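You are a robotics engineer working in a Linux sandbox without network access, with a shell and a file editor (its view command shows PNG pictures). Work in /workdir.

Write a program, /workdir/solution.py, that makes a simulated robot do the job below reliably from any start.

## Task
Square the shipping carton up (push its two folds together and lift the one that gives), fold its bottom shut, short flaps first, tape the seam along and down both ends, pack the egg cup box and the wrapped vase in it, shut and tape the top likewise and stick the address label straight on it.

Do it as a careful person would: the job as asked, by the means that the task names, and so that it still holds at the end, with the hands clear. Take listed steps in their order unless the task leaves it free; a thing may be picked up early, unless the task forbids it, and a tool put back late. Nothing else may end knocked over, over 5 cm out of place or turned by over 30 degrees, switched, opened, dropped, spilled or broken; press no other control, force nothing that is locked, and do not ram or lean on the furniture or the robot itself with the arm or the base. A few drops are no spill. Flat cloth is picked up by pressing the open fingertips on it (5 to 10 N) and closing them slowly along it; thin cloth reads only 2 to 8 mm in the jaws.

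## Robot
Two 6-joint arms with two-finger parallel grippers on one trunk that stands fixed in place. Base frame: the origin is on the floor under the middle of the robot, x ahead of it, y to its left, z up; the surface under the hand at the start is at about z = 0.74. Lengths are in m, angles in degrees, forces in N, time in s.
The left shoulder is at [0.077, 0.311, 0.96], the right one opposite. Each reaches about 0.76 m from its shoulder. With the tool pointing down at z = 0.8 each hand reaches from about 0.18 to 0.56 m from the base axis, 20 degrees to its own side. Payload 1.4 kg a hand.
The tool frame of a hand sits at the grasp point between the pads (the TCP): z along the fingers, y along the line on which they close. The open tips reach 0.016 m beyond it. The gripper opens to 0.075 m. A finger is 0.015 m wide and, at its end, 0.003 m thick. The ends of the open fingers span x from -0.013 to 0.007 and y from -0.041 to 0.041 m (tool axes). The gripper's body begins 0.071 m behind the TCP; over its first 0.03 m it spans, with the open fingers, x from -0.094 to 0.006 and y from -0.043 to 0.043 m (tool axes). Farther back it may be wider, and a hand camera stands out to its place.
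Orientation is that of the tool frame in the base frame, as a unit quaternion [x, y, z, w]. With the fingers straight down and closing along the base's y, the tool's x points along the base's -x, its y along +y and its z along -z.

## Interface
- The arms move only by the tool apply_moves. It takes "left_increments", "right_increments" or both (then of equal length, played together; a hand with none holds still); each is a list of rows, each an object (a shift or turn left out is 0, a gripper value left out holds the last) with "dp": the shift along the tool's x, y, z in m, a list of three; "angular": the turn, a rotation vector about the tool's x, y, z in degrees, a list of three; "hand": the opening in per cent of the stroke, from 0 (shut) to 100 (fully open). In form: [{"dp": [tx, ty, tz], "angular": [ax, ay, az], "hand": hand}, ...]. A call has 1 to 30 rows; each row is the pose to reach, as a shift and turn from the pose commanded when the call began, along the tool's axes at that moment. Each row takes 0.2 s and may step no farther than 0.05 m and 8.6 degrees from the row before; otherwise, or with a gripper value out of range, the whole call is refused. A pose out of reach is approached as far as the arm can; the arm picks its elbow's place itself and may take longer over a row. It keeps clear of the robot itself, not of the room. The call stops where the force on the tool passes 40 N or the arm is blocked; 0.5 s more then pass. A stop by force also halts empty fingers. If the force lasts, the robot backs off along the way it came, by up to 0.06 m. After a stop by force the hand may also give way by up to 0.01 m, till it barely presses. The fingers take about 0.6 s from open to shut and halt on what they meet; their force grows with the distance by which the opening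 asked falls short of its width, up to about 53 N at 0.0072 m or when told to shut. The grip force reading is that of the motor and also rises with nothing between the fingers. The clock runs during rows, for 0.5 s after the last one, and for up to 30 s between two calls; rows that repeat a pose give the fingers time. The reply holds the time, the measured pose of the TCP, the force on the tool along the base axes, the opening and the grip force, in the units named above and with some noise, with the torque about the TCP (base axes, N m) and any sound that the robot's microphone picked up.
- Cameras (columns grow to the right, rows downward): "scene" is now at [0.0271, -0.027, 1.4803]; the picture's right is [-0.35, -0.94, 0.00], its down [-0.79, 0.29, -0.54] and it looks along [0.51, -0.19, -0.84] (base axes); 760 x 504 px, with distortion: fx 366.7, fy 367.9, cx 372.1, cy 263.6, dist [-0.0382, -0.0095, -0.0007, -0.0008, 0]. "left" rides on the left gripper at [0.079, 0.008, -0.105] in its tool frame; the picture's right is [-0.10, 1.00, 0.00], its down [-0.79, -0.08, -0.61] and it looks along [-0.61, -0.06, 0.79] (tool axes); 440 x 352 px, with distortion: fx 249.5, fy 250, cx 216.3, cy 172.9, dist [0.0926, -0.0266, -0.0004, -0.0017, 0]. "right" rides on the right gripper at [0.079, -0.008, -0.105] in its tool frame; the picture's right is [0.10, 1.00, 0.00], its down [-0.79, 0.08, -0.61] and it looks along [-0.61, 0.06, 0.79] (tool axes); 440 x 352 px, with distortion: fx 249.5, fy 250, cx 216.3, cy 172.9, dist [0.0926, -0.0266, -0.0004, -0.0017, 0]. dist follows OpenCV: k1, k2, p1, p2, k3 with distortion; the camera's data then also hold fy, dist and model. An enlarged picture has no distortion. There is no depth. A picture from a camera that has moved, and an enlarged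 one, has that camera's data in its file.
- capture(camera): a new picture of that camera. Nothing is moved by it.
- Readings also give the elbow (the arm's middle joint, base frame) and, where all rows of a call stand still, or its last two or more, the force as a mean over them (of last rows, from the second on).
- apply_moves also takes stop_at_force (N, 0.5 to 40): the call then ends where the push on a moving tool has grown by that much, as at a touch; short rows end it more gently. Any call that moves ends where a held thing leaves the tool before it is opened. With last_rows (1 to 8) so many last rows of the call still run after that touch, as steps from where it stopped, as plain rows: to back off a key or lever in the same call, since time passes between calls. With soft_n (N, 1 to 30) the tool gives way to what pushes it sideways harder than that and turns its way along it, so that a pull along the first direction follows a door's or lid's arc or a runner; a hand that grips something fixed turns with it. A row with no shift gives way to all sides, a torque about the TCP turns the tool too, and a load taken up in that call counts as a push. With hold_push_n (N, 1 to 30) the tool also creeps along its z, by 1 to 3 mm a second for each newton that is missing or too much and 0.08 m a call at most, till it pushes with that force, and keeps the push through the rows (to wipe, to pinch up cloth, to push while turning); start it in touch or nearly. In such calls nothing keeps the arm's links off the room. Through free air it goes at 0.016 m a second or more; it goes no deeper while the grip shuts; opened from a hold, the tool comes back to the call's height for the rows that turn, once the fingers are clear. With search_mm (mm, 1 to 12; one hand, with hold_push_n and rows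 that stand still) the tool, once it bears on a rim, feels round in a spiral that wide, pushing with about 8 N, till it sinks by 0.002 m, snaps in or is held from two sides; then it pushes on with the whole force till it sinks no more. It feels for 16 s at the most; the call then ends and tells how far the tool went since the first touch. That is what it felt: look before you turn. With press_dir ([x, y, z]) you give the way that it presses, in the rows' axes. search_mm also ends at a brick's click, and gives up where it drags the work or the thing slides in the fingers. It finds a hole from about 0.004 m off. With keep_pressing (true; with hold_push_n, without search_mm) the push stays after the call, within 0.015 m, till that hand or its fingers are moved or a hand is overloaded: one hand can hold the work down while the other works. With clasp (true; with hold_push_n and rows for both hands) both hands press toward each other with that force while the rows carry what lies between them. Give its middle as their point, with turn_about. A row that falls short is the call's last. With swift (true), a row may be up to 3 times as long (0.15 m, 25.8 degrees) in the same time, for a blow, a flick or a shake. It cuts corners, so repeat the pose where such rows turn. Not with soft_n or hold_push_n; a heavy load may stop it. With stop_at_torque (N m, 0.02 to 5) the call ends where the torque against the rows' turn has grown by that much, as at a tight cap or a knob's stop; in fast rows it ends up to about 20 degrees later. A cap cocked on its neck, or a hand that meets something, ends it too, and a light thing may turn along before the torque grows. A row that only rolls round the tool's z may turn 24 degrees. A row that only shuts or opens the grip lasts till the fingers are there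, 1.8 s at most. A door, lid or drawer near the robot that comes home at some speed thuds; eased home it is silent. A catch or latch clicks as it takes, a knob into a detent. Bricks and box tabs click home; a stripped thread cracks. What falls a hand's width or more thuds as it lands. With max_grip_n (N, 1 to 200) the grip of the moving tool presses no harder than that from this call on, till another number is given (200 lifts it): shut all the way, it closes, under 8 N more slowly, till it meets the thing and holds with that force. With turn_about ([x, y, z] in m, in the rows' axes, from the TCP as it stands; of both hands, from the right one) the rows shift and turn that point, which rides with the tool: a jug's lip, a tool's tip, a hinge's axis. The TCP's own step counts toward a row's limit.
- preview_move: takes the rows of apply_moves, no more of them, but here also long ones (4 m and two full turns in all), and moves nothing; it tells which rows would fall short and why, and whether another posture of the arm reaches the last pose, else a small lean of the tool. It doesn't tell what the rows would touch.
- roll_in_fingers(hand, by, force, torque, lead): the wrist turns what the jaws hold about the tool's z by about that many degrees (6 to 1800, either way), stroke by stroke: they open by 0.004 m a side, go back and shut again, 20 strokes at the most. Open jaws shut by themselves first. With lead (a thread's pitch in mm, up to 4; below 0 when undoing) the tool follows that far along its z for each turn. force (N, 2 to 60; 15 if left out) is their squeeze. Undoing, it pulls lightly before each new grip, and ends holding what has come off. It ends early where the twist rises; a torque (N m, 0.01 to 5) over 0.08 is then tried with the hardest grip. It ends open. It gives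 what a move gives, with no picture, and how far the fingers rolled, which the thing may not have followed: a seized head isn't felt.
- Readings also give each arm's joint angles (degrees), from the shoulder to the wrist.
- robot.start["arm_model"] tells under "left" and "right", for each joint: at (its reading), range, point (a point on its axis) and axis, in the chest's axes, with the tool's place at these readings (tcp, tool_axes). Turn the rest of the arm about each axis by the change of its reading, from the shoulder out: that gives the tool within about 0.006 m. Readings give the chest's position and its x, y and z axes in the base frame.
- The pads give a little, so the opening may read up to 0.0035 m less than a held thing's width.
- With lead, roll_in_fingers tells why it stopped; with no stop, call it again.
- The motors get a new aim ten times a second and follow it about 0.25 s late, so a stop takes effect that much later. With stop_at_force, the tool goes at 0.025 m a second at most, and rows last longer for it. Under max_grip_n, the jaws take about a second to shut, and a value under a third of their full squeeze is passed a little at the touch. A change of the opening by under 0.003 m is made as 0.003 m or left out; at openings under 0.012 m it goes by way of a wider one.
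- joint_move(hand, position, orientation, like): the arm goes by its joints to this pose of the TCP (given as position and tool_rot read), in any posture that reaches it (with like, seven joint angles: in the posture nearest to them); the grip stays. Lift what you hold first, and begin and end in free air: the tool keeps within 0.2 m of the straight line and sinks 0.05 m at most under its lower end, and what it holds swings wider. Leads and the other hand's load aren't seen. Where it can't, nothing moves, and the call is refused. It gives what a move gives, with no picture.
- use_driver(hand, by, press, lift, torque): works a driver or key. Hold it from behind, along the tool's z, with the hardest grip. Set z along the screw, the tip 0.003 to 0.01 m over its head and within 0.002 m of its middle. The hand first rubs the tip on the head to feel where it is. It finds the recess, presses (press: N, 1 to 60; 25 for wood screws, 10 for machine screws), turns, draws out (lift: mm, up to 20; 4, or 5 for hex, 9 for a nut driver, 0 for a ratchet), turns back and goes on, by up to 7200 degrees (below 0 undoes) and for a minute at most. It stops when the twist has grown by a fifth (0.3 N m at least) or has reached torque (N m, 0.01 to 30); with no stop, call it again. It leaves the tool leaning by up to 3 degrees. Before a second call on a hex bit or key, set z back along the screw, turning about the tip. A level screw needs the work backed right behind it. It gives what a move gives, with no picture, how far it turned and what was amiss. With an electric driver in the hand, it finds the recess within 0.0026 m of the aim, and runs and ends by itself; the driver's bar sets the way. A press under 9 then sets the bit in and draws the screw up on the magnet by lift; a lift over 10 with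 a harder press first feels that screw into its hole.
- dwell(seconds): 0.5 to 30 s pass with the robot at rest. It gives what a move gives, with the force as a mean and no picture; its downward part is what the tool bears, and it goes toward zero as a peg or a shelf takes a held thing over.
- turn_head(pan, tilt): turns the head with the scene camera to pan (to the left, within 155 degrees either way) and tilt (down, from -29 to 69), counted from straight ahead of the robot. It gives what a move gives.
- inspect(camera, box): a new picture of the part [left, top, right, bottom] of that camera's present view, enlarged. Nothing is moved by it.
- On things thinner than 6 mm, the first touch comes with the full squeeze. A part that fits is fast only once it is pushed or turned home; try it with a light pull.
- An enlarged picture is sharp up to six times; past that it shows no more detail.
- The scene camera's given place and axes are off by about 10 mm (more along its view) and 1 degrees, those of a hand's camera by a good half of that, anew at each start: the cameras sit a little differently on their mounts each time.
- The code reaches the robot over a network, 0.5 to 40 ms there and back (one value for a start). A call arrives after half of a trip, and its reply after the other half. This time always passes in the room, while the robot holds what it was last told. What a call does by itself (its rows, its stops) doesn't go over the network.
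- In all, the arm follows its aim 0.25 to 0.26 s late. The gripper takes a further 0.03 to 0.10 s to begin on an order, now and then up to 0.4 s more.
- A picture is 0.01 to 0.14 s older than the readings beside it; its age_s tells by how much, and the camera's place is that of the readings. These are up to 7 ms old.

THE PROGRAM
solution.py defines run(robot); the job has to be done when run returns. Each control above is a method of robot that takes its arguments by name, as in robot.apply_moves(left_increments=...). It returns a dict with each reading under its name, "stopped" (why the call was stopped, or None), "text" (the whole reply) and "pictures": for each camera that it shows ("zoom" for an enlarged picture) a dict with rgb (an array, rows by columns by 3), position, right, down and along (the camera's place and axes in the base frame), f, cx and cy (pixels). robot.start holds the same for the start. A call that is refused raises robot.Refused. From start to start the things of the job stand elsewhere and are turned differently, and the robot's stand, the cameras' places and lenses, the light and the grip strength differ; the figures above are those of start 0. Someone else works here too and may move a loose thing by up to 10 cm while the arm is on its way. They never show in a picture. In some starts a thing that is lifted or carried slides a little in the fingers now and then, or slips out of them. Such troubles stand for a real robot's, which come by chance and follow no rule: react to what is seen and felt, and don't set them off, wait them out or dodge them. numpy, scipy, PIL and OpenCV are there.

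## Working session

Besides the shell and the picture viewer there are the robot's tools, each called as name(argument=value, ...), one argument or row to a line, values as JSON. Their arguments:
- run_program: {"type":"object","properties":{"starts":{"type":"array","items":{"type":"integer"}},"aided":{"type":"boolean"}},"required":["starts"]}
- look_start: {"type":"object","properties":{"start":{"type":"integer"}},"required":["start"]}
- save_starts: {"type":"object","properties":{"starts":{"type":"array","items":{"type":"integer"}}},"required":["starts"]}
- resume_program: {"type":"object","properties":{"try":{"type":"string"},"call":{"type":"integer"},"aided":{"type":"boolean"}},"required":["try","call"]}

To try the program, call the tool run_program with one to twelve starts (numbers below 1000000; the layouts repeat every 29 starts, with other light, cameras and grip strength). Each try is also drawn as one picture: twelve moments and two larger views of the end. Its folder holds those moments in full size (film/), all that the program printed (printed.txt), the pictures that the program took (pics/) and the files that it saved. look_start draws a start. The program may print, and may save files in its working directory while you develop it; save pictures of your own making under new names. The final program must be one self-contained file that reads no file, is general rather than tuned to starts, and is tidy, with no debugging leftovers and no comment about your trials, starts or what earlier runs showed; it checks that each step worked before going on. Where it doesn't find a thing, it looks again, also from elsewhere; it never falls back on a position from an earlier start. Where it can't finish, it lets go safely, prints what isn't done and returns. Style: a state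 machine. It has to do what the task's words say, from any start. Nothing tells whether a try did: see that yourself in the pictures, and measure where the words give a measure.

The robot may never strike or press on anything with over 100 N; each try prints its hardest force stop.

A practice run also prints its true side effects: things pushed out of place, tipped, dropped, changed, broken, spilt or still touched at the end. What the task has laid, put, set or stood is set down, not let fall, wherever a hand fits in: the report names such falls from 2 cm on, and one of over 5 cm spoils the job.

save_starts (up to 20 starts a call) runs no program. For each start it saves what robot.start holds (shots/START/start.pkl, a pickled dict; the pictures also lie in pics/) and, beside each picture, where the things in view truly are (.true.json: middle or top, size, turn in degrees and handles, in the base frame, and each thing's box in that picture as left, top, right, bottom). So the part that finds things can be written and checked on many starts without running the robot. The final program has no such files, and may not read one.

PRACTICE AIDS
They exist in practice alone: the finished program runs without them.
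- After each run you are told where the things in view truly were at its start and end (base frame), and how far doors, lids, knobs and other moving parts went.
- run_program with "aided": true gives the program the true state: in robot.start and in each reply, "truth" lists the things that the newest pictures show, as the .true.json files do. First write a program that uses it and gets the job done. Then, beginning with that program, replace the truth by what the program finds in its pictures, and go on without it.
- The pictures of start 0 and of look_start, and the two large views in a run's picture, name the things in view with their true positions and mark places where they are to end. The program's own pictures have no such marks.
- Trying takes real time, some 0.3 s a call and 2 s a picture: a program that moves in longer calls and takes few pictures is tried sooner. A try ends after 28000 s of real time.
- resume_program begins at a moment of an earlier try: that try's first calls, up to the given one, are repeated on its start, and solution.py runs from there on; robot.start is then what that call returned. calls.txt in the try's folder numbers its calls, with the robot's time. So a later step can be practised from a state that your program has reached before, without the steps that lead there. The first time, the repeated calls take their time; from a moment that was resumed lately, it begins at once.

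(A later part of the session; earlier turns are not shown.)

run_program(
  starts=[1175,1186,1180,1188,1177,1179,1182,1183,1161,1162,1163,1164],
  aided=true,
)

```text
start 1175: the program ran to its end; ended at 1000 s after 727 calls; force stops 0; side effects: none; picture: runs/137_start1175/film.png
truly, at the start (base frame, m): shipping carton middle [0.42, -0.001, 0.742], turned -103.0 degrees; egg cup box middle [0.478, 0.162, 0.763], turned -175.0 degrees; shipping carton inside top [0.374, 0.01, 0.813], turned -103.0 degrees; wrapped vase middle [0.602, 0.184, 0.762], turned 80.0 degrees; address label middle [0.362, -0.315, 0.815], turned -98.0 degrees; shipping carton back wall middle [0.388, -0.137, 0.751], turned to 178.0 degrees (shut 90.0, open 0.0); shipping carton back bottom flap middle [0.302, -0.117, 0.751], turned to 0.0 degrees (shut 90.0, open 0.0); label feeder middle [0.388, -0.319, 0.777], turned -98.0 degrees; shipping carton back top flap middle [0.475, -0.157, 0.751], turned to 0.0 degrees (shut 90.0, open 0.0); shipping carton front bottom flap middle [0.334, 0.02, 0.742], turned to 0.0 degrees (shut 90.0, open 0.0); shipping carton left wall middle [0.427, 0.029, 0.748], turned to 2.0 degrees (shut 90.0, open 0.0); shipping carton front top flap middle [0.507, -0.021, 0.742], turned to 0.0 degrees (shut 90.0, open 0.0); shipping carton left bottom flap middle [0.344, 0.048, 0.748], turned to 0.0 degrees (shut 90.0, open 0.0); shipping carton left top flap middle [0.51, 0.009, 0.748], turned to 0.0 degrees (shut 90.0, open 0.0); red tape gun middle [0.562, -0.418, 0.769], turned 102.0 degrees
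truly, at the end (base frame, m): shipping carton middle [0.478, -0.049, 0.795], turned -162.0 degrees; egg cup box middle [0.453, 0.049, 0.77], turned -161.0 degrees; shipping carton inside top [0.455, 0.02, 0.748], turned -162.0 degrees; address label middle [0.462, 0.003, 0.85], turned -72.0 degrees; label feeder middle [0.388, -0.319, 0.777], turned -98.0 degrees; red tape gun middle [0.56, -0.419, 0.769], turned 100.0 degrees; shipping carton back wall middle [0.432, 0.088, 0.795], turned to 90.4 degrees (shut 90.0, open 0.0); shipping carton back top flap middle [0.443, 0.054, 0.848], turned to 90.1 degrees (shut 90.0, open 0.0); shipping carton left top flap middle [0.518, 0.04, 0.844], turned to 89.9 degrees (shut 90.0, open 0.0); shipping carton front top flap middle [0.467, -0.015, 0.848], turned to 90.2 degrees (shut 90.0, open 0.0); shipping carton right wall middle [0.358, -0.012, 0.795], turned to 89.6 degrees (shut 90.0, open 0.0); shipping carton left wall middle [0.552, 0.051, 0.795], turned to 89.6 degrees (shut 90.0, open 0.0); shipping carton left bottom flap middle [0.518, 0.04, 0.745], turned to 89.7 degrees (shut 90.0, open 0.0)
truly, parts that move: shipping carton back wall turns from 90 (shut) to 0 (open) degrees: 178 at the start, 45 to 178 on the way, 90.4 at the end; shipping carton back bottom flap turns from 90 (shut) to 0 (open) degrees: 0 at the start, -16.2 to 90.4 on the way, 90 at the end; shipping carton back top flap turns from 90 (shut) to 0 (open) degrees: 0 at the start, -0.4 to 90.4 on the way, 90.1 at the end; shipping carton front bottom flap turns from 90 (shut) to 0 (open) degrees: 0 at the start, -1.2 to 90.4 on the way, 90 at the end; shipping carton left wall turns from 90 (shut) to 0 (open) degrees: 2 at the start, 2 to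 135 on the way, 89.6 at the end; shipping carton front top flap turns from 90 (shut) to 0 (open) degrees: 0 at the start, -0.6 to 90.3 on the way, 90.2 at the end; shipping carton left bottom flap turns from 90 (shut) to 0 (open) degrees: 0 at the start, 0 to 150.4 on the way, 89.7 at the end; shipping carton left top flap turns from 90 (shut) to 0 (open) degrees: 0 at the start, -1.5 to 134.9 on the way, 89.9 at the end
  ~ 343 heard: snap
  ~ 614 heard: snap, rip
  ~ 620 heard: snap
 SURVEY@0 CLEAR@39 CLEAR@64 DRAW_IN@91 OPEN_UP@109 SQUARE@131 SQUARE@157 STAND_UP@160 FOLD_SHORT@178 FOLD_LONG@216 REACH_GUN@254 TAKE_GUN@260 SET_GUN@279 TAPE_UP@297 TAPE_ALONG@307 TAPE_OVER@323 TAPE_DOWN@330 CUT_TAPE@339 CHECK_TAPE@345 LAY_GUN@355 TURN_OVER@368 TURN_OVER@395 FETCH2@399 PACK2@415 FETCH2@428 PACK2@444 FETCH2@457 FOLD_SHORT2@463 FOLD_LONG2@499 REACH_GUN2@538 TAKE_GUN2@544 SET_GUN2@562 TAPE_UP2@574 TAPE_ALONG2@584 TAPE_OVER2@601 TAPE_DOWN2@608 CUT_TAPE2@616 CHECK_TAPE2@622 LAY_GUN2@632 TAKE_LABEL2@645 STICK_LABEL2@681 RUB_LABEL2@700 TIDY2@715 -> DONE 720 1795s bb=90 bt=90 fb=90 ft=90 lb=89 lt=89 lw=89 rb=89 rt=89 front [0.478, -0.049, 0.795] -162/90
label [-2. 18. 55.] 0 []

start 1186: the program ran to its end; ended at 1128 s after 807 calls; force stops 0; side effects: none; picture: runs/137_start1186/film.png
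truly, at the start (base frame, m): shipping carton middle [0.5, 0.148, 0.742], turned -67.0 degrees; egg cup box middle [0.506, 0.341, 0.763], turned 75.0 degrees; shipping carton inside top [0.457, 0.13, 0.813], turned -67.0 degrees; wrapped vase middle [0.688, 0.342, 0.762], turned -55.0 degrees; address label middle [0.489, -0.226, 0.815], turned -92.0 degrees; shipping carton back bottom flap middle [0.473, -0.016, 0.751], turned to 0.0 degrees (shut 90.0, open 0.0); shipping carton front bottom flap middle [0.419, 0.113, 0.742], turned to 0.0 degrees (shut 90.0, open 0.0); shipping carton right bottom flap middle [0.488, -0.042, 0.744], turned to -0.0 degrees (shut 90.0, open 0.0); shipping carton left bottom flap middle [0.41, 0.143, 0.748], turned to 0.0 degrees (shut 90.0, open 0.0); shipping carton back wall middle [0.555, 0.019, 0.751], turned to 178.0 degrees (shut 90.0, open 0.0); label feeder middle [0.515, -0.227, 0.777], turned -92.0 degrees; shipping carton left wall middle [0.489, 0.176, 0.748], turned to 2.0 degrees (shut 90.0, open 0.0); shipping carton back top flap middle [0.637, 0.054, 0.751], turned to 0.0 degrees (shut 90.0, open 0.0); shipping carton front top flap middle [0.582, 0.182, 0.742], turned to 0.0 degrees (shut 90.0, open 0.0); shipping carton left top flap middle [0.567, 0.209, 0.748], turned to 0.0 degrees (shut 90.0, open 0.0)
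truly, at the end (base frame, m): shipping carton middle [0.476, -0.049, 0.795], turned -163.0 degrees; egg cup box middle [0.449, 0.045, 0.77], turned 18.0 degrees; address label middle [0.459, 0.004, 0.85], turned -73.0 degrees; label feeder middle [0.514, -0.227, 0.777], turned -92.0 degrees; shipping carton back wall middle [0.433, 0.088, 0.795], turned to 90.3 degrees (shut 90.0, open 0.0); shipping carton back top flap middle [0.444, 0.054, 0.848], turned to 90.1 degrees (shut 90.0, open 0.0); shipping carton front top flap middle [0.465, -0.015, 0.848], turned to 90.2 degrees (shut 90.0, open 0.0); shipping carton left top flap middle [0.518, 0.039, 0.844], turned to 89.9 degrees (shut 90.0, open 0.0); shipping carton left wall middle [0.552, 0.049, 0.795], turned to 89.7 degrees (shut 90.0, open 0.0)
truly, parts that move: shipping carton back bottom flap turns from 90 (shut) to 0 (open) degrees: 0 at the start, -14.8 to 90.4 on the way, 90 at the end; shipping carton front bottom flap turns from 90 (shut) to 0 (open) degrees: 0 at the start, -0.6 to 90.4 on the way, 90 at the end; shipping carton right bottom flap turns from 90 (shut) to 0 (open) degrees: -0 at the start, -0 to 150.5 on the way, 89.7 at the end; shipping carton left bottom flap turns from 90 (shut) to 0 (open) degrees: 0 at the start, 0 to 149.7 on the way, 89.7 at the end; shipping carton back wall turns from 90 (shut) to 0 (open) degrees: 178 at the start, 45 to 178 on the way, 90.3 at the end; shipping carton left wall turns from 90 (shut) to 0 (open) degrees: 2 at the start, 2 to 135 on the way, 89.7 at the end; shipping carton back top flap turns from 90 (shut) to 0 (open) degrees: 0 at the start, -1 to 90.4 on the way, 90.1 at the end; shipping carton front top flap turns from 90 (shut)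 to 0 (open) degrees: 0 at the start, -1.2 to 90.3 on the way, 90.2 at the end
  ~ 363 heard: snap
  ~ 445 heard: thud
Trouble while trying to pack a ware: the move was stopped: stopped in row 11 (left hand): the held thing left the tool; the commanded pose is now the measured one.
Trouble while trying to pack a ware: the wrapped vase is not in the hand.
  ~ 689 heard: snap, rip
  ~ 695 heard: snap
 SURVEY@0 CLEAR@39 CLEAR@60 DRAW_IN@85 OPEN_UP@113 SQUARE@134 SQUARE@161 STAND_UP@164 FOLD_SHORT@181 FOLD_LONG@213 REACH_GUN@254 REACH_GUN@268 REACH_GUN@282 TAKE_GUN@288 SET_GUN@303 TAPE_UP@316 TAPE_ALONG@326 TAPE_OVER@342 TAPE_DOWN@350 CUT_TAPE@359 CHECK_TAPE@365 LAY_GUN@375 TURN_OVER@393 TURN_OVER@423 FETCH2@427 PACK2@443 PACK2@453 PACK2@462 FETCH2@464 PACK2@484 FETCH2@497 PACK2@512 FETCH2@526 FOLD_SHORT2@532 FOLD_LONG2@569 REACH_GUN2@608 TAKE_GUN2@614 SET_GUN2@634 TAPE_UP2@651 TAPE_ALONG2@662 TAPE_OVER2@677 TAPE_DOWN2@684 CUT_TAPE2@691 CHECK_TAPE2@697 LAY_GUN2@707 TAKE_LABEL2@723 STICK_LABEL2@760 RUB_LABEL2@780 TIDY2@795 -> DONE 800 2070s bb=90 bt=90 fb=90 ft=90 lb=89 lt=89 lw=89 rb=89 rt=89 front [0.476, -0.049, 0.795] -163/90
label [ 0. 16. 55.] 0 []

start 1180: the program ran to its end; ended at 1247 s after 903 calls; force stops 0; side effects: none; picture: runs/137_start1180/film.png
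truly, at the start (base frame, m): shipping carton middle [0.475, -0.036, 0.742], turned -101.0 degrees; egg cup box middle [0.542, 0.18, 0.763], turned -159.0 degrees; shipping carton inside top [0.429, -0.027, 0.813], turned -101.0 degrees; wrapped vase middle [0.675, 0.145, 0.762], turned -114.0 degrees; address label middle [0.356, -0.326, 0.815], turned -106.0 degrees; shipping carton back bottom flap middle [0.362, -0.157, 0.751], turned to 0.0 degrees (shut 90.0, open 0.0); shipping carton front bottom flap middle [0.388, -0.019, 0.742], turned to 0.0 degrees (shut 90.0, open 0.0); shipping carton left bottom flap middle [0.398, 0.009, 0.748], turned to 0.0 degrees (shut 90.0, open 0.0); shipping carton back wall middle [0.45, -0.173, 0.751], turned to 178.0 degrees (shut 90.0, open 0.0); label feeder middle [0.381, -0.333, 0.777], turned -106.0 degrees; shipping carton left wall middle [0.481, -0.006, 0.748], turned to 2.0 degrees (shut 90.0, open 0.0); shipping carton back top flap middle [0.537, -0.19, 0.751], turned to 0.0 degrees (shut 90.0, open 0.0); shipping carton front top flap middle [0.563, -0.052, 0.742], turned to 0.0 degrees (shut 90.0, open 0.0); shipping carton left top flap middle [0.565, -0.022, 0.748], turned to 0.0 degrees (shut 90.0, open 0.0)
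truly, at the end (base frame, m): shipping carton middle [0.476, -0.047, 0.795], turned -161.0 degrees; egg cup box middle [0.441, 0.047, 0.77], turned -161.0 degrees; address label middle [0.462, 0.002, 0.85], turned -71.0 degrees; label feeder middle [0.381, -0.333, 0.777], turned -106.0 degrees; shipping carton back wall middle [0.429, 0.089, 0.795], turned to 90.5 degrees (shut 90.0, open 0.0); shipping carton back top flap middle [0.44, 0.056, 0.848], turned to 90.1 degrees (shut 90.0, open 0.0); shipping carton front top flap middle [0.464, -0.013, 0.848], turned to 90.3 degrees (shut 90.0, open 0.0); shipping carton right wall middle [0.356, -0.011, 0.795], turned to 89.5 degrees (shut 90.0, open 0.0); shipping carton left top flap middle [0.515, 0.042, 0.844], turned to 89.9 degrees (shut 90.0, open 0.0); shipping carton left wall middle [0.549, 0.054, 0.795], turned to 89.5 degrees (shut 90.0, open 0.0); shipping carton front bottom flap middle [0.464, -0.013, 0.742], turned to 90.0 degrees (shut 90.0, open 0.0); shipping carton left bottom flap middle [0.515, 0.042, 0.745], turned to 89.7 degrees (shut 90.0, open 0.0)
truly, parts that move: shipping carton back bottom flap turns from 90 (shut) to 0 (open) degrees: 0 at the start, -15.2 to 90.4 on the way, 90 at the end; shipping carton front bottom flap turns from 90 (shut) to 0 (open) degrees: 0 at the start, -2.2 to 90.4 on the way, 90 at the end; shipping carton left bottom flap turns from 90 (shut) to 0 (open) degrees: 0 at the start, 0 to 148.4 on the way, 89.7 at the end; shipping carton back wall turns from 90 (shut) to 0 (open) degrees: 178 at the start, 45 to 178 on the way, 90.5 at the end; shipping carton left wall turns from 90 (shut) to 0 (open) degrees: 2 at the start, 2 to 135.1 on the way, 89.5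 at the end; shipping carton back top flap turns from 90 (shut) to 0 (open) degrees: 0 at the start, -0.6 to 90.4 on the way, 90.1 at the end; shipping carton front top flap turns from 90 (shut) to 0 (open) degrees: 0 at the start, -1.5 to 90.3 on the way, 90.3 at the end; shipping carton left top flap turns from 90 (shut) to 0 (open) degrees: 0 at the start, -0.2 to 137.1 on the way, 89.9 at the end
  ~ 431 heard: snap
Trouble while trying to pick up a ware: the egg cup box is not in the hand.
  ~ 755 heard: snap, rip
  ~ 761 heard: snap
 SURVEY@0 CLEAR@39 CLEAR@61 CLEAR@81 DRAW_IN@107 OPEN_UP@138 SQUARE@159 SQUARE@188 STAND_UP@191 FOLD_SHORT@207 FOLD_LONG@243 REACH_GUN@281 REACH_GUN@296 REACH_GUN@309 REACH_GUN@325 REACH_GUN@340 TAKE_GUN@346 SET_GUN@365 TAPE_UP@382 TAPE_ALONG@392 TAPE_OVER@409 TAPE_DOWN@418 CUT_TAPE@427 CHECK_TAPE@433 LAY_GUN@443 TURN_OVER@457 TURN_OVER@485 FETCH2@489 PACK2@506 FETCH2@519 FETCH2@541 PACK2@557 FETCH2@571 FOLD_SHORT2@577 FOLD_LONG2@617 REACH_GUN2@659 REACH_GUN2@675 TAKE_GUN2@681 SET_GUN2@700 TAPE_UP2@713 TAPE_ALONG2@724 TAPE_OVER2@741 TAPE_DOWN2@749 CUT_TAPE2@757 CHECK_TAPE2@763 LAY_GUN2@773 TAKE_LABEL2@788 STICK_LABEL2@826 RUB_LABEL2@846 TIDY2@862 TIDY2@876 TIDY2@891 -> DONE 896 2191s bb=90 bt=90 fb=90 ft=90 lb=89 lt=89 lw=89 rb=89 rt=89 front [0.476, -0.047, 0.795] -161/90
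label [-3. 22. 55.] 0 []

start 1188: the program ran to its end; ended at 1053 s after 754 calls; force stops 0; side effects: wrapped vase was let fall 2 cm into its place; picture: runs/137_start1188/film.png
truly, at the start (base frame, m): shipping carton middle [0.338, 0.063, 0.742], turned -70.0 degrees; egg cup box middle [0.569, 0.191, 0.763], turned -115.0 degrees; shipping carton inside top [0.294, 0.047, 0.813], turned -70.0 degrees; wrapped vase middle [0.511, 0.329, 0.762], turned -64.0 degrees; address label middle [0.347, -0.261, 0.815], turned -71.0 degrees; shipping carton back bottom flap middle [0.303, -0.099, 0.751], turned to 0.0 degrees (shut 90.0, open 0.0); shipping carton back wall middle [0.386, -0.068, 0.751], turned to 178.0 degrees (shut 90.0, open 0.0); label feeder middle [0.372, -0.253, 0.777], turned -71.0 degrees; shipping carton front bottom flap middle [0.255, 0.032, 0.742], turned to 0.0 degrees (shut 90.0, open 0.0); shipping carton back top flap middle [0.47, -0.038, 0.751], turned to 0.0 degrees (shut 90.0, open 0.0); shipping carton left bottom flap middle [0.248, 0.062, 0.748], turned to 0.0 degrees (shut 90.0, open 0.0); shipping carton left wall middle [0.328, 0.091, 0.748], turned to 2.0 degrees (shut 90.0, open 0.0); shipping carton left top flap middle [0.408, 0.121, 0.748], turned to 0.0 degrees (shut 90.0, open 0.0); shipping carton front top flap middle [0.422, 0.094, 0.742], turned to 0.0 degrees (shut 90.0, open 0.0); red tape gun middle [0.589, -0.332, 0.769], turned 76.0 degrees
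truly, at the end (base frame, m): shipping carton middle [0.479, -0.047, 0.795], turned -161.0 degrees; egg cup box middle [0.47, -0.012, 0.77], turned 19.0 degrees; shipping carton inside top [0.457, 0.021, 0.748], turned -161.0 degrees; wrapped vase middle [0.45, 0.052, 0.769], turned 19.0 degrees; address label middle [0.461, 0.004, 0.85], turned -72.0 degrees; label feeder middle [0.372, -0.253, 0.777], turned -71.0 degrees; red tape gun middle [0.577, -0.331, 0.769], turned 80.0 degrees; shipping carton back wall middle [0.433, 0.089, 0.795], turned to 90.3 degrees (shut 90.0, open 0.0); shipping carton back top flap middle [0.444, 0.056, 0.848], turned to 90.1 degrees (shut 90.0, open 0.0); shipping carton left top flap middle [0.519, 0.042, 0.844], turned to 89.9 degrees (shut 90.0, open 0.0); shipping carton front top flap middle [0.468, -0.013, 0.848], turned to 90.3 degrees (shut 90.0, open 0.0); shipping carton back bottom flap middle [0.444, 0.056, 0.742], turned to 90.0 degrees (shut 90.0, open 0.0); shipping carton left wall middle [0.553, 0.054, 0.795], turned to 89.7 degrees (shut 90.0, open 0.0); shipping carton left bottom flap middle [0.519, 0.042, 0.745], turned to 89.7 degrees (shut 90.0, open 0.0)
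truly, parts that move: shipping carton back bottom flap turns from 90 (shut) to 0 (open) degrees: 0 at the start, -16.2 to 90.4 on the way, 90 at the end; shipping carton back wall turns from 90 (shut) to 0 (open) degrees: 178 at the start, 45 to 178 on the way, 90.3 at the end; shipping carton front bottom flap turns from 90 (shut) to 0 (open) degrees: 0 at the start, -0.2 to 90.4 on the way, 90 at the end; shipping carton back top flap turns from 90 (shut) to 0 (open) degrees: 0 at the start, -2.6 to 90.3 on the way, 90.1 at the end; shipping carton left bottom flap turns from 90 (shut) to 0 (open) degrees: 0 at the start, 0 to 150.4 on the way, 89.7 at the end; shipping carton left wall turns from 90 (shut) to 0 (open) degrees: 2 at the start, 2 to 135.1 on the way, 89.7 at the end; shipping carton left top flap turns from 90 (shut) to 0 (open) degrees: 0 at the start, -0.9 to 135 on the way, 89.9 at the end; shipping carton front top flap turns from 90 (shut) to 0 (open) degrees: 0 at the start, -0.1 to 90.3 on the way, 90.3 at the end
Trouble while trying to move the wares out of the way: the move was stopped: stopped in row 6 (left hand): the held thing left the tool; the commanded pose is now the measured one.
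Trouble while trying to move the wares out of the way: the egg cup box is not in the hand.
Trouble while trying to move the wares out of the way: the fingers landed on the egg cup box.
  ~ 365 heard: snap
  ~ 639 heard: snap, rip
  ~ 645 heard: snap
 SURVEY@0 CLEAR@39 CLEAR@65 CLEAR@87 CLEAR@95 CLEAR@111 DRAW_IN@132 OPEN_UP@149 SQUARE@170 SQUARE@197 STAND_UP@200 FOLD_SHORT@218 FOLD_LONG@241 REACH_GUN@278 TAKE_GUN@284 SET_GUN@302 TAPE_UP@318 TAPE_ALONG@327 TAPE_OVER@344 TAPE_DOWN@352 CUT_TAPE@361 CHECK_TAPE@367 LAY_GUN@377 TURN_OVER@391 TURN_OVER@422 FETCH2@426 PACK2@441 FETCH2@456 PACK2@475 FETCH2@488 FOLD_SHORT2@494 FOLD_LONG2@529 REACH_GUN2@564 TAKE_GUN2@570 SET_GUN2@586 TAPE_UP2@600 TAPE_ALONG2@609 TAPE_OVER2@626 TAPE_DOWN2@634 CUT_TAPE2@641 CHECK_TAPE2@647 LAY_GUN2@657 TAKE_LABEL2@671 STICK_LABEL2@707 RUB_LABEL2@727 TIDY2@742 -> DONE 747 1781s bb=90 bt=90 fb=90 ft=90 lb=89 lt=89 lw=89 rb=89 rt=89 front [0.479, -0.047, 0.795] -161/90
label [ 1. 18. 55.] -1 []

start 1177: the program ran to its end; ended at 1093 s after 819 calls; force stops 0; side effects: none; picture: runs/137_start1177/film.png
truly, at the start (base frame, m): shipping carton middle [0.456, 0.035, 0.742], turned -74.0 degrees; egg cup box middle [0.375, 0.216, 0.763], turned 103.0 degrees; shipping carton inside top [0.411, 0.022, 0.813], turned -74.0 degrees; wrapped vase middle [0.592, 0.208, 0.762], turned 24.0 degrees; address label middle [0.448, -0.318, 0.815], turned -109.0 degrees; shipping carton back bottom flap middle [0.41, -0.124, 0.751], turned to 0.0 degrees (shut 90.0, open 0.0); shipping carton front bottom flap middle [0.371, 0.01, 0.742], turned to 0.0 degrees (shut 90.0, open 0.0); shipping carton left bottom flap middle [0.366, 0.04, 0.748], turned to 0.0 degrees (shut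 90.0, open 0.0); shipping carton back wall middle [0.495, -0.099, 0.751], turned to 178.0 degrees (shut 90.0, open 0.0); shipping carton left wall middle [0.447, 0.064, 0.748], turned to 2.0 degrees (shut 90.0, open 0.0); label feeder middle [0.473, -0.327, 0.777], turned -109.0 degrees; shipping carton left top flap middle [0.529, 0.088, 0.748], turned to 0.0 degrees (shut 90.0, open 0.0); shipping carton back top flap middle [0.58, -0.074, 0.751], turned to 0.0 degrees (shut 90.0, open 0.0); shipping carton front top flap middle [0.541, 0.06, 0.742], turned to 0.0 degrees (shut 90.0, open 0.0)
truly, at the end (base frame, m): shipping carton middle [0.481, -0.048, 0.795], turned -160.0 degrees; egg cup box middle [0.452, 0.046, 0.77], turned -160.0 degrees; shipping carton inside top [0.457, 0.019, 0.748], turned -160.0 degrees; wrapped vase middle [0.469, -0.021, 0.769], turned 17.0 degrees; address label middle [0.462, 0.005, 0.85], turned -70.0 degrees; label feeder middle [0.473, -0.326, 0.777], turned -109.0 degrees; shipping carton back wall middle [0.431, 0.087, 0.795], turned to 90.4 degrees (shut 90.0, open 0.0); shipping carton back top flap middle [0.444, 0.053, 0.848], turned to 90.2 degrees (shut 90.0, open 0.0); shipping carton right top flap middle [0.394, -0.003, 0.844], turned to 89.9 degrees (shut 90.0, open 0.0); shipping carton left top flap middle [0.518, 0.042, 0.844], turned to 89.9 degrees (shut 90.0, open 0.0); shipping carton right wall middle [0.36, -0.015, 0.795], turned to 89.6 degrees (shut 90.0, open 0.0); shipping carton front top flap middle [0.469, -0.015, 0.848], turned to 90.3 degrees (shut 90.0, open 0.0); shipping carton back bottom flap middle [0.444, 0.053, 0.742], turned to 90.0 degrees (shut 90.0, open 0.0); shipping carton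 left wall middle [0.552, 0.054, 0.795], turned to 89.6 degrees (shut 90.0, open 0.0); shipping carton left bottom flap middle [0.518, 0.042, 0.745], turned to 89.7 degrees (shut 90.0, open 0.0)
truly, parts that move: shipping carton back bottom flap turns from 90 (shut) to 0 (open) degrees: 0 at the start, -16.2 to 90.4 on the way, 90 at the end; shipping carton front bottom flap turns from 90 (shut) to 0 (open) degrees: 0 at the start, -0.6 to 90.4 on the way, 90 at the end; shipping carton left bottom flap turns from 90 (shut) to 0 (open) degrees: 0 at the start, 0 to 149.6 on the way, 89.7 at the end; shipping carton back wall turns from 90 (shut) to 0 (open) degrees: 178 at the start, 45 to 178 on the way, 90.4 at the end; shipping carton left wall turns from 90 (shut) to 0 (open) degrees: 2 at the start, 2 to 135.1 on the way, 89.6 at the end; shipping carton left top flap turns from 90 (shut) to 0 (open) degrees: 0 at the start, -1.3 to 134.9 on the way, 89.9 at the end; shipping carton back top flap turns from 90 (shut) to 0 (open) degrees: 0 at the start, -0.7 to 90.4 on the way, 90.2 at the end; shipping carton front top flap turns from 90 (shut) to 0 (open) degrees: 0 at the start, -0.1 to 90.3 on the way, 90.3 at the end
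  ~ 342 heard: snap
  ! 458 the left forearm leant on something, up to 4 N
  ~ 615 heard: snap, rip
  ~ 621 heard: snap
Trouble while trying to lay the tape gun down: the move was stopped: stopped in row 5 (right hand): the held thing left the tool; the commanded pose is now the measured one.
Trouble while trying to put the tape gun back: the right hand cannot reach [ 0.84 -0.35  0.79].
Trouble while trying to put the tape gun back: the right hand cannot reach [ 0.84 -0.35  0.79].
Trouble while trying to put the tape gun back: the right hand cannot reach [ 0.84 -0.35  0.79].
Trouble while trying to put the tape gun back: the right hand cannot reach [ 0.84 -0.35  0.79].
Trouble while trying to put the tape gun back: the right hand cannot reach [ 0.84 -0.35  0.79].
Trouble while trying to put the tape gun back: the right hand cannot reach [ 0.84 -0.35  0.79].
Trouble while trying to put the tape gun back: the right hand cannot reach [ 0.84 -0.35  0.79].
Trouble while trying to put the tape gun back: the right hand cannot reach [ 0.84 -0.35  0.79].
Could not put the tape gun back.
 SURVEY@0 CLEAR@39 CLEAR@62 DRAW_IN@82 OPEN_UP@101 SQUARE@122 SQUARE@148 STAND_UP@151 FOLD_SHORT@169 FOLD_LONG@204 REACH_GUN@238 REACH_GUN@252 TAKE_GUN@258 SET_GUN@277 TAPE_UP@294 TAPE_ALONG@304 TAPE_OVER@321 TAPE_DOWN@329 CUT_TAPE@338 CHECK_TAPE@344 LAY_GUN@354 TURN_OVER@369 TURN_OVER@399 FETCH2@403 PACK2@420 FETCH2@434 PACK2@449 FETCH2@462 FOLD_SHORT2@468 FOLD_LONG2@503 REACH_GUN2@540 TAKE_GUN2@546 SET_GUN2@562 TAPE_UP2@576 TAPE_ALONG2@586 TAPE_OVER2@601 TAPE_DOWN2@609 CUT_TAPE2@617 CHECK_TAPE2@623 LAY_GUN2@633 LAY_GUN2@649 TAKE_LABEL2@651 STICK_LABEL2@690 RUB_LABEL2@710 TIDY2@725 TIDY2@736 TIDY2@747 TIDY2@758 TIDY2@769 TIDY2@780 TIDY2@791 TIDY2@802 -> TIDY 817 1855s bb=90 bt=90 fb=90 ft=90 lb=89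 lt=89 lw=89 rb=89 rt=89 front [0.481, -0.048, 0.795] -160/90

start 1179: the program ran to its end; ended at 1076 s after 784 calls; force stops 0; side effects: none; picture: runs/137_start1179/film.png
truly, at the start (base frame, m): egg cup box middle [0.414, 0.185, 0.763], turned 115.0 degrees; shipping carton inside top [0.434, -0.008, 0.813], turned -148.0 degrees; wrapped vase middle [0.616, 0.216, 0.762], turned 57.0 degrees; address label middle [0.371, -0.36, 0.815], turned -108.0 degrees; shipping carton back bottom flap middle [0.293, -0.046, 0.751], turned to 0.0 degrees (shut 90.0, open 0.0); shipping carton back wall middle [0.34, -0.121, 0.751], turned to 178.0 degrees (shut 90.0, open 0.0); shipping carton right wall middle [0.314, -0.137, 0.744], turned to 2.0 degrees (shut 90.0, open 0.0); shipping carton back top flap middle [0.387, -0.197, 0.751], turned to 0.0 degrees (shut 90.0, open 0.0); shipping carton front bottom flap middle [0.412, 0.028, 0.742], turned to 0.0 degrees (shut 90.0, open 0.0); shipping carton left bottom flap middle [0.44, 0.04, 0.748], turned to 0.0 degrees (shut 90.0, open 0.0); shipping carton left wall middle [0.485, -0.032, 0.748], turned to 2.0 degrees (shut 90.0, open 0.0); shipping carton front top flap middle [0.506, -0.123, 0.742], turned to 0.0 degrees (shut 90.0, open 0.0); shipping carton left top flap middle [0.529, -0.104, 0.748], turned to 0.0 degrees (shut 90.0, open 0.0); label feeder middle [0.396, -0.368, 0.777], turned -108.0 degrees
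truly, at the end (base frame, m): shipping carton middle [0.473, -0.046, 0.795], turned -162.0 degrees; egg cup box middle [0.451, 0.051, 0.77], turned -161.0 degrees; shipping carton inside top [0.451, 0.022, 0.748], turned -162.0 degrees; address label middle [0.461, 0.004, 0.85], turned -72.0 degrees; label feeder middle [0.396, -0.368, 0.777], turned -108.0 degrees; shipping carton back wall middle [0.428, 0.09, 0.795], turned to 90.3 degrees (shut 90.0, open 0.0); shipping carton back top flap middle [0.439, 0.056, 0.848], turned to 90.0 degrees (shut 90.0, open 0.0); red tape gun middle [0.645, -0.443, 0.769], turned 70.0 degrees; shipping carton front top flap middle [0.462, -0.012, 0.848], turned to 90.1 degrees (shut 90.0, open 0.0); shipping carton left top flap middle [0.513, 0.043, 0.844], turned to 89.8 degrees (shut 90.0, open 0.0); shipping carton left wall middle [0.547, 0.054, 0.795], turned to 89.7 degrees (shut 90.0, open 0.0)
truly, parts that move: shipping carton back bottom flap turns from 90 (shut) to 0 (open) degrees: 0 at the start, -17.1 to 90.4 on the way, 90 at the end; shipping carton back wall turns from 90 (shut) to 0 (open) degrees: 178 at the start, 45 to 178 on the way, 90.3 at the end; shipping carton right wall turns from 90 (shut) to 0 (open) degrees: 2 at the start, 2 to 135.1 on the way, 89.7 at the end; shipping carton back top flap turns from 90 (shut) to 0 (open) degrees: 0 at the start, -2.7 to 90.4 on the way, 90 at the end; shipping carton front bottom flap turns from 90 (shut) to 0 (open) degrees: 0 at the start, -1.6 to 90.3 on the way, 90 at the end; shipping carton left bottom flap turns from 90 (shut) to 0 (open) degrees: 0 at the start, 0 to 150.4 on the way, 89.7 at the end; shipping carton left wall turns from 90 (shut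) to 0 (open) degrees: 2 at the start, 2 to 135.1 on the way, 89.7 at the end; shipping carton front top flap turns from 90 (shut) to 0 (open) degrees: 0 at the start, 0 to 90.3 on the way, 90.1 at the end
  ~ 364 heard: snap
Trouble while trying to pack a ware: the egg cup box does not go down into the carton.
  ~ 657 heard: snap, rip
  ~ 663 heard: snap
 SURVEY@0 CLEAR@39 CLEAR@64 DRAW_IN@91 OPEN_UP@133 SQUARE@155 SQUARE@183 STAND_UP@186 FOLD_SHORT@205 FOLD_LONG@243 REACH_GUN@277 TAKE_GUN@283 SET_GUN@302 TAPE_UP@315 TAPE_ALONG@326 TAPE_OVER@343 TAPE_DOWN@351 CUT_TAPE@360 CHECK_TAPE@366 LAY_GUN@376 TURN_OVER@392 TURN_OVER@423 FETCH2@427 PACK2@442 FETCH2@455 PACK2@471 PACK2@484 FETCH2@497 FOLD_SHORT2@503 FOLD_LONG2@537 REACH_GUN2@577 TAKE_GUN2@583 SET_GUN2@602 TAPE_UP2@615 TAPE_ALONG2@626 TAPE_OVER2@643 TAPE_DOWN2@651 CUT_TAPE2@659 CHECK_TAPE2@665 LAY_GUN2@675 TAKE_LABEL2@689 STICK_LABEL2@738 RUB_LABEL2@757 TIDY2@772 -> DONE 777 1850s bb=90 bt=90 fb=90 ft=90 lb=89 lt=89 lw=89 rb=89 rt=89 front [0.473, -0.046, 0.795] -162/90
label [-4. 21. 55.] 0 []

start 1182: the program ran to its end; ended at 1101 s after 779 calls; force stops 0; side effects: none; picture: runs/137_start1182/film.png
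truly, at the start (base frame, m): shipping carton middle [0.437, -0.061, 0.742], turned 23.0 degrees; egg cup box middle [0.514, 0.186, 0.763], turned -20.0 degrees; shipping carton inside top [0.456, -0.105, 0.813], turned 23.0 degrees; wrapped vase middle [0.637, 0.316, 0.762], turned -45.0 degrees; address label middle [0.481, -0.292, 0.815], turned -92.0 degrees; shipping carton left wall middle [0.41, -0.073, 0.748], turned to 2.0 degrees (shut 90.0, open 0.0); shipping carton left bottom flap middle [0.443, -0.151, 0.748], turned to 0.0 degrees (shut 90.0, open 0.0); shipping carton left top flap middle [0.377, 0.006, 0.748], turned to 0.0 degrees (shut 90.0, open 0.0); shipping carton front bottom flap middle [0.472, -0.143, 0.742], turned to 0.0 degrees (shut 90.0, open 0.0); shipping carton front top flap middle [0.403, 0.021, 0.742], turned to 0.0 degrees (shut 90.0, open 0.0); label feeder middle [0.507, -0.293, 0.777], turned -92.0 degrees; shipping carton back wall middle [0.567, -0.007, 0.751], turned to 178.0 degrees (shut 90.0, open 0.0); shipping carton back bottom flap middle [0.601, -0.089, 0.751], turned to 0.0 degrees (shut 90.0, open 0.0); shipping carton back top flap middle [0.532, 0.075, 0.751], turned to 0.0 degrees (shut 90.0, open 0.0)
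truly, at the end (base frame, m): shipping carton middle [0.479, -0.047, 0.795], turned -158.0 degrees; egg cup box middle [0.448, 0.046, 0.77], turned 23.0 degrees; address label middle [0.463, 0.005, 0.85], turned -68.0 degrees; label feeder middle [0.507, -0.293, 0.777], turned -92.0 degrees; shipping carton back wall middle [0.425, 0.086, 0.795], turned to 90.4 degrees (shut 90.0, open 0.0); shipping carton back top flap middle [0.438, 0.053, 0.848], turned to 90.1 degrees (shut 90.0, open 0.0); shipping carton right wall middle [0.358, -0.019, 0.795], turned to 89.6 degrees (shut 90.0, open 0.0); shipping carton left top flap middle [0.514, 0.044, 0.844], turned to 89.9 degrees (shut 90.0, open 0.0); shipping carton front top flap middle [0.466, -0.014, 0.848], turned to 90.2 degrees (shut 90.0, open 0.0); shipping carton left wall middle [0.547, 0.058, 0.795], turned to 89.6 degrees (shut 90.0, open 0.0)
truly, parts that move: shipping carton left wall turns from 90 (shut) to 0 (open) degrees: 2 at the start, 2 to 135.1 on the way, 89.6 at the end; shipping carton left bottom flap turns from 90 (shut) to 0 (open) degrees: 0 at the start, 0 to 148 on the way, 89.7 at the end; shipping carton left top flap turns from 90 (shut) to 0 (open) degrees: 0 at the start, -1.5 to 134.9 on the way, 89.9 at the end; shipping carton front bottom flap turns from 90 (shut) to 0 (open) degrees: 0 at the start, -0.8 to 90.3 on the way, 90 at the end; shipping carton front top flap turns from 90 (shut) to 0 (open) degrees: 0 at the start, -1.9 to 90.3 on the way, 90.2 at the end; shipping carton back wall turns from 90 (shut) to 0 (open) degrees: 178 at the start, 45 to 178 on the way, 90.4 at the end; shipping carton back bottom flap turns from 90 (shut) to 0 (open) degrees: 0 at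 the start, -15.6 to 90.4 on the way, 90 at the end; shipping carton back top flap turns from 90 (shut) to 0 (open) degrees: 0 at the start, -1.1 to 90.4 on the way, 90.1 at the end
  ~ 380 heard: snap
  ~ 650 heard: snap, rip
  ~ 656 heard: snap
 SURVEY@0 CLEAR@39 CLEAR@61 DRAW_IN@81 OPEN_UP@135 SQUARE@155 SQUARE@181 STAND_UP@184 FOLD_SHORT@200 FOLD_LONG@234 REACH_GUN@267 REACH_GUN@280 REACH_GUN@293 TAKE_GUN@299 SET_GUN@315 TAPE_UP@331 TAPE_ALONG@342 TAPE_OVER@359 TAPE_DOWN@367 CUT_TAPE@376 CHECK_TAPE@382 LAY_GUN@392 TURN_OVER@406 TURN_OVER@433 FETCH2@437 PACK2@451 FETCH2@464 PACK2@479 FETCH2@493 FOLD_SHORT2@499 FOLD_LONG2@535 REACH_GUN2@574 TAKE_GUN2@580 SET_GUN2@599 TAPE_UP2@612 TAPE_ALONG2@623 TAPE_OVER2@638 TAPE_DOWN2@645 CUT_TAPE2@652 CHECK_TAPE2@658 LAY_GUN2@668 TAKE_LABEL2@682 STICK_LABEL2@716 RUB_LABEL2@736 TIDY2@752 TIDY2@767 -> DONE 772 1862s bb=90 bt=90 fb=90 ft=90 lb=89 lt=89 lw=89 rb=89 rt=89 front [0.479, -0.047, 0.795] -158/90
label [-4. 17. 55.] 0 []

start 1183: the program ran to its end; ended at 1233 s after 896 calls; force stops 0; side effects: none; picture: runs/137_start1183/film.png
truly, at the start (base frame, m): shipping carton middle [0.448, 0.164, 0.742], turned -94.0 degrees; egg cup box middle [0.703, 0.181, 0.763], turned -89.0 degrees; shipping carton inside top [0.401, 0.167, 0.813], turned -94.0 degrees; wrapped vase middle [0.356, 0.326, 0.762], turned 170.0 degrees; address label middle [0.498, -0.212, 0.815], turned -84.0 degrees; shipping carton left bottom flap middle [0.365, 0.2, 0.748], turned to 0.0 degrees (shut 90.0, open 0.0); shipping carton front bottom flap middle [0.359, 0.17, 0.742], turned to 0.0 degrees (shut 90.0, open 0.0); shipping carton back bottom flap middle [0.35, 0.03, 0.751], turned to 0.0 degrees (shut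 90.0, open 0.0); shipping carton left wall middle [0.45, 0.194, 0.748], turned to 2.0 degrees (shut 90.0, open 0.0); shipping carton back wall middle [0.439, 0.024, 0.751], turned to 178.0 degrees (shut 90.0, open 0.0); shipping carton left top flap middle [0.534, 0.188, 0.748], turned to 0.0 degrees (shut 90.0, open 0.0); shipping carton front top flap middle [0.536, 0.158, 0.742], turned to 0.0 degrees (shut 90.0, open 0.0); shipping carton back top flap middle [0.527, 0.018, 0.751], turned to 0.0 degrees (shut 90.0, open 0.0); label feeder middle [0.523, -0.209, 0.777], turned -84.0 degrees
truly, at the end (base frame, m): shipping carton middle [0.476, -0.047, 0.795], turned -161.0 degrees; egg cup box middle [0.463, -0.017, 0.77], turned -164.0 degrees; shipping carton inside top [0.453, 0.021, 0.748], turned -161.0 degrees; wrapped vase middle [0.448, 0.051, 0.769], turned -161.0 degrees; address label middle [0.498, -0.212, 0.815], turned -84.0 degrees; label feeder middle [0.523, -0.209, 0.777], turned -84.0 degrees; shipping carton back wall middle [0.429, 0.088, 0.795], turned to 90.6 degrees (shut 90.0, open 0.0); shipping carton back top flap middle [0.44, 0.055, 0.848], turned to 90.3 degrees (shut 90.0, open 0.0); shipping carton right top flap middle [0.389, 0.0, 0.844], turned to 89.9 degrees (shut 90.0, open 0.0); shipping carton left top flap middle [0.515, 0.041, 0.844], turned to 89.9 degrees (shut 90.0, open 0.0); shipping carton front top flap middle [0.464, -0.014, 0.848], turned to 90.2 degrees (shut 90.0, open 0.0); shipping carton right wall middle [0.356, -0.012, 0.795], turned to 89.4 degrees (shut 90.0, open 0.0); shipping carton back bottom flap middle [0.44, 0.055, 0.742], turned to 90.0 degrees (shut 90.0, open 0.0); shipping carton left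 wall middle [0.549, 0.053, 0.795], turned to 89.4 degrees (shut 90.0, open 0.0); shipping carton right bottom flap middle [0.389, 0.0, 0.745], turned to 89.7 degrees (shut 90.0, open 0.0); shipping carton left bottom flap middle [0.515, 0.041, 0.745], turned to 89.7 degrees (shut 90.0, open 0.0)
truly, parts that move: shipping carton left bottom flap turns from 90 (shut) to 0 (open) degrees: 0 at the start, 0 to 150.6 on the way, 89.7 at the end; shipping carton front bottom flap turns from 90 (shut) to 0 (open) degrees: 0 at the start, -2.5 to 90.4 on the way, 90 at the end; shipping carton back bottom flap turns from 90 (shut) to 0 (open) degrees: 0 at the start, -15.3 to 90.4 on the way, 90 at the end; shipping carton left wall turns from 90 (shut) to 0 (open) degrees: 2 at the start, 2 to 135 on the way, 89.4 at the end; shipping carton back wall turns from 90 (shut) to 0 (open) degrees: 178 at the start, 45 to 178 on the way, 90.6 at the end; shipping carton left top flap turns from 90 (shut) to 0 (open) degrees: 0 at the start, -0.8 to 137 on the way, 89.9 at the end; shipping carton front top flap turns from 90 (shut) to 0 (open) degrees: 0 at the start, 0 to 90.3 on the way, 90.2 at the end; shipping carton back top flap turns from 90 (shut) to 0 (open) degrees: 0 at the start, -1.5 to 90.3 on the way, 90.3 at the end
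Trouble while trying to take the tape gun: the tape gun's handle does not turn flat in the jaws.
Trouble while trying to take the tape gun: the tape gun's handle does not turn flat in the jaws.
Trouble while trying to take the tape gun: the tape gun's handle does not turn flat in the jaws.
Trouble while trying to take the tape gun: the tape gun's handle does not turn flat in the jaws.
Trouble while trying to take the tape gun: the tape gun's handle does not turn flat in the jaws.
  ~ 496 heard: snap
  ~ 758 heard: snap, rip
  ~ 762 heard: snap, rip
  ~ 769 heard: snap
Trouble while trying to take the label: the label is no longer there.
Trouble while trying to take the label: the label is no longer there.
Trouble while trying to take the label: the label is no longer there.
Trouble while trying to take the label: the label is no longer there.
Trouble while trying to take the label: the label is no longer there.
Trouble while trying to take the label: the label is no longer there.
Could not take the label.
 SURVEY@0 CLEAR@39 CLEAR@61 CLEAR@83 DRAW_IN@105 OPEN_UP@121 SQUARE@142 SQUARE@167 STAND_UP@170 FOLD_SHORT@187 FOLD_LONG@209 REACH_GUN@247 REACH_GUN@260 TAKE_GUN@266 REACH_GUN@288 TAKE_GUN@294 REACH_GUN@316 TAKE_GUN@322 REACH_GUN@346 TAKE_GUN@352 REACH_GUN@375 TAKE_GUN@381 REACH_GUN@405 TAKE_GUN@411 SET_GUN@429 TAPE_UP@448 TAPE_ALONG@459 TAPE_OVER@475 TAPE_DOWN@483 CUT_TAPE@492 CHECK_TAPE@498 LAY_GUN@508 TURN_OVER@521 TURN_OVER@551 FETCH2@555 PACK2@568 FETCH2@581 PACK2@594 FETCH2@607 FOLD_SHORT2@613 FOLD_LONG2@648 REACH_GUN2@684 TAKE_GUN2@690 SET_GUN2@705 TAPE_UP2@720 TAPE_ALONG2@730 TAPE_OVER2@745 TAPE_DOWN2@753 CUT_TAPE2@760 CHECK_TAPE2@764 LAY_GUN2@774 TAKE_LABEL2@787 TAKE_LABEL2@815 TAKE_LABEL2@830 TAKE_LABEL2@845 TAKE_LABEL2@860 TAKE_LABEL2@875 -> TAKE_LABEL 894 2032s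 bb=90 bt=90 fb=90 ft=90 lb=89 lt=89 lw=89 rb=89 rt=89 front [0.476, -0.047, 0.795] -161/90

start 1161: the program ran to its end; ended at 1068 s after 769 calls; force stops 0; side effects: none; picture: runs/137_start1161/film.png
truly, at the start (base frame, m): shipping carton middle [0.512, 0.062, 0.742], turned -89.0 degrees; egg cup box middle [0.329, 0.2, 0.763], turned 35.0 degrees; shipping carton inside top [0.465, 0.061, 0.813], turned -89.0 degrees; wrapped vase middle [0.553, 0.219, 0.762], turned -168.0 degrees; address label middle [0.431, -0.307, 0.815], turned -94.0 degrees; shipping carton left bottom flap middle [0.427, 0.091, 0.748], turned to 0.0 degrees (shut 90.0, open 0.0); shipping carton front bottom flap middle [0.423, 0.06, 0.742], turned to 0.0 degrees (shut 90.0, open 0.0); shipping carton back bottom flap middle [0.426, -0.08, 0.751], turned to 0.0 degrees (shut 90.0, open 0.0); shipping carton left wall middle [0.512, 0.092, 0.748], turned to 2.0 degrees (shut 90.0, open 0.0); shipping carton right bottom flap middle [0.43, -0.11, 0.744], turned to -0.0 degrees (shut 90.0, open 0.0); shipping carton back wall middle [0.514, -0.078, 0.751], turned to 178.0 degrees (shut 90.0, open 0.0); shipping carton left top flap middle [0.597, 0.093, 0.748], turned to 0.0 degrees (shut 90.0, open 0.0); shipping carton front top flap middle [0.601, 0.063, 0.742], turned to 0.0 degrees (shut 90.0, open 0.0); label feeder middle [0.457, -0.309, 0.777], turned -94.0 degrees; shipping carton back top flap middle [0.603, -0.077, 0.751], turned to 0.0 degrees (shut 90.0, open 0.0); leaflet middle [0.769, 0.068, 0.873], turned -82.0 degrees
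truly, at the end (base frame, m): shipping carton middle [0.481, -0.046, 0.795], turned -161.0 degrees; egg cup box middle [0.452, 0.05, 0.77], turned 19.0 degrees; shipping carton inside top [0.457, 0.022, 0.748], turned -161.0 degrees; wrapped vase middle [0.471, -0.018, 0.769], turned -163.0 degrees; address label middle [0.461, 0.006, 0.851], turned -71.0 degrees; label feeder middle [0.457, -0.309, 0.777], turned -94.0 degrees; shipping carton back wall middle [0.433, 0.09, 0.795], turned to 90.4 degrees (shut 90.0, open 0.0); shipping carton back top flap middle [0.445, 0.056, 0.848], turned to 90.1 degrees (shut 90.0, open 0.0); shipping carton left top flap middle [0.519, 0.043, 0.844], turned to 89.9 degrees (shut 90.0, open 0.0); shipping carton right wall middle [0.36, -0.011, 0.795], turned to 89.6 degrees (shut 90.0, open 0.0); shipping carton front top flap middle [0.469, -0.012, 0.848], turned to 90.3 degrees (shut 90.0, open 0.0); shipping carton back bottom flap middle [0.445, 0.056, 0.742], turned to 90.0 degrees (shut 90.0, open 0.0); shipping carton left wall middle [0.553, 0.055, 0.795], turned to 89.6 degrees (shut 90.0, open 0.0); red tape gun middle [0.7, -0.342, 0.769], turned 97.0 degrees; shipping carton left bottom flap middle [0.519, 0.043, 0.745], turned to 89.7 degrees (shut 90.0, open 0.0)
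truly, parts that move: shipping carton left bottom flap turns from 90 (shut) to 0 (open) degrees: 0 at the start, 0 to 148.4 on the way, 89.7 at the end; shipping carton front bottom flap turns from 90 (shut) to 0 (open) degrees: 0 at the start, -0.6 to 90.3 on the way, 90 at the end; shipping carton back bottom flap turns from 90 (shut) to 0 (open) degrees: 0 at the start, -14.9 to 90.4 on the way, 90 at the end; shipping carton left wall turns from 90 (shut) to 0 (open) degrees: 2 at the start, 2 to 135.1 on the way, 89.6 at the end; shipping carton right bottom flap turns from 90 (shut) to 0 (open) degrees: -0 at the start, -0 to 150.1 on the way, 89.7 at the end; shipping carton back wall turns from 90 (shut) to 0 (open) degrees: 178 at the start, 45 to 178 on the way, 90.4 at the end; shipping carton left top flap turns from 90 (shut) to 0 (open) degrees: 0 at the start, -1.5 to 134.8 on the way, 89.9 at the end; shipping carton front top flap turns from 90 (shut) to 0 (open) degrees: 0 at the start, -0.9 to 90.3 on the way, 90.3 at the end
  ~ 320 heard: snap
  ~ 591 heard: snap, rip
  ~ 597 heard: snap
Trouble while trying to take the label: the label is no longer there.
Trouble while trying to take the label: the label is no longer there.
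Trouble while trying to take the label: the label is no longer there.
Trouble while trying to take the label: the label is no longer there.
 SURVEY@0 CLEAR@39 CLEAR@60 DRAW_IN@79 OPEN_UP@97 SQUARE@119 SQUARE@146 STAND_UP@149 FOLD_SHORT@164 FOLD_LONG@188 REACH_GUN@224 REACH_GUN@238 TAKE_GUN@244 SET_GUN@262 TAPE_UP@275 TAPE_ALONG@285 TAPE_OVER@299 TAPE_DOWN@307 CUT_TAPE@316 CHECK_TAPE@322 LAY_GUN@332 TURN_OVER@345 TURN_OVER@375 FETCH2@379 PACK2@394 FETCH2@408 PACK2@423 FETCH2@436 FOLD_SHORT2@442 FOLD_LONG2@476 REACH_GUN2@514 TAKE_GUN2@520 SET_GUN2@537 TAPE_UP2@552 TAPE_ALONG2@563 TAPE_OVER2@579 TAPE_DOWN2@586 CUT_TAPE2@593 CHECK_TAPE2@599 LAY_GUN2@609 TAKE_LABEL2@625 TAKE_LABEL2@655 TAKE_LABEL2@670 TAKE_LABEL2@685 TAKE_LABEL2@700 STICK_LABEL2@722 RUB_LABEL2@742 TIDY2@757 -> DONE 762 1935s bb=90 bt=90 fb=90 ft=90 lb=89 lt=89 lw=89 rb=89 rt=89 front [0.481, -0.046, 0.795] -161/90
label [ 1. 17. 56.] 0 []

start 1162: the program ran to its end; ended at 1249 s after 877 calls; force stops 0; side effects: none; picture: runs/137_start1162/film.png
truly, at the start (base frame, m): shipping carton middle [0.52, 0.07, 0.742], turned -92.0 degrees; egg cup box middle [0.456, 0.312, 0.763], turned -47.0 degrees; shipping carton inside top [0.473, 0.071, 0.813], turned -92.0 degrees; wrapped vase middle [0.638, 0.286, 0.762], turned -44.0 degrees; address label middle [0.46, -0.285, 0.815], turned -66.0 degrees; shipping carton back bottom flap middle [0.426, -0.067, 0.751], turned to 0.0 degrees (shut 90.0, open 0.0); shipping carton left bottom flap middle [0.436, 0.103, 0.748], turned to 0.0 degrees (shut 90.0, open 0.0); shipping carton front bottom flap middle [0.431, 0.073, 0.742], turned to 0.0 degrees (shut 90.0, open 0.0); shipping carton back wall middle [0.515, -0.07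, 0.751], turned to 178.0 degrees (shut 90.0, open 0.0); label feeder middle [0.484, -0.274, 0.777], turned -66.0 degrees; shipping carton left wall middle [0.521, 0.1, 0.748], turned to 2.0 degrees (shut 90.0, open 0.0); shipping carton back top flap middle [0.604, -0.073, 0.751], turned to 0.0 degrees (shut 90.0, open 0.0); shipping carton left top flap middle [0.606, 0.097, 0.748], turned to 0.0 degrees (shut 90.0, open 0.0); shipping carton front top flap middle [0.609, 0.067, 0.742], turned to 0.0 degrees (shut 90.0, open 0.0)
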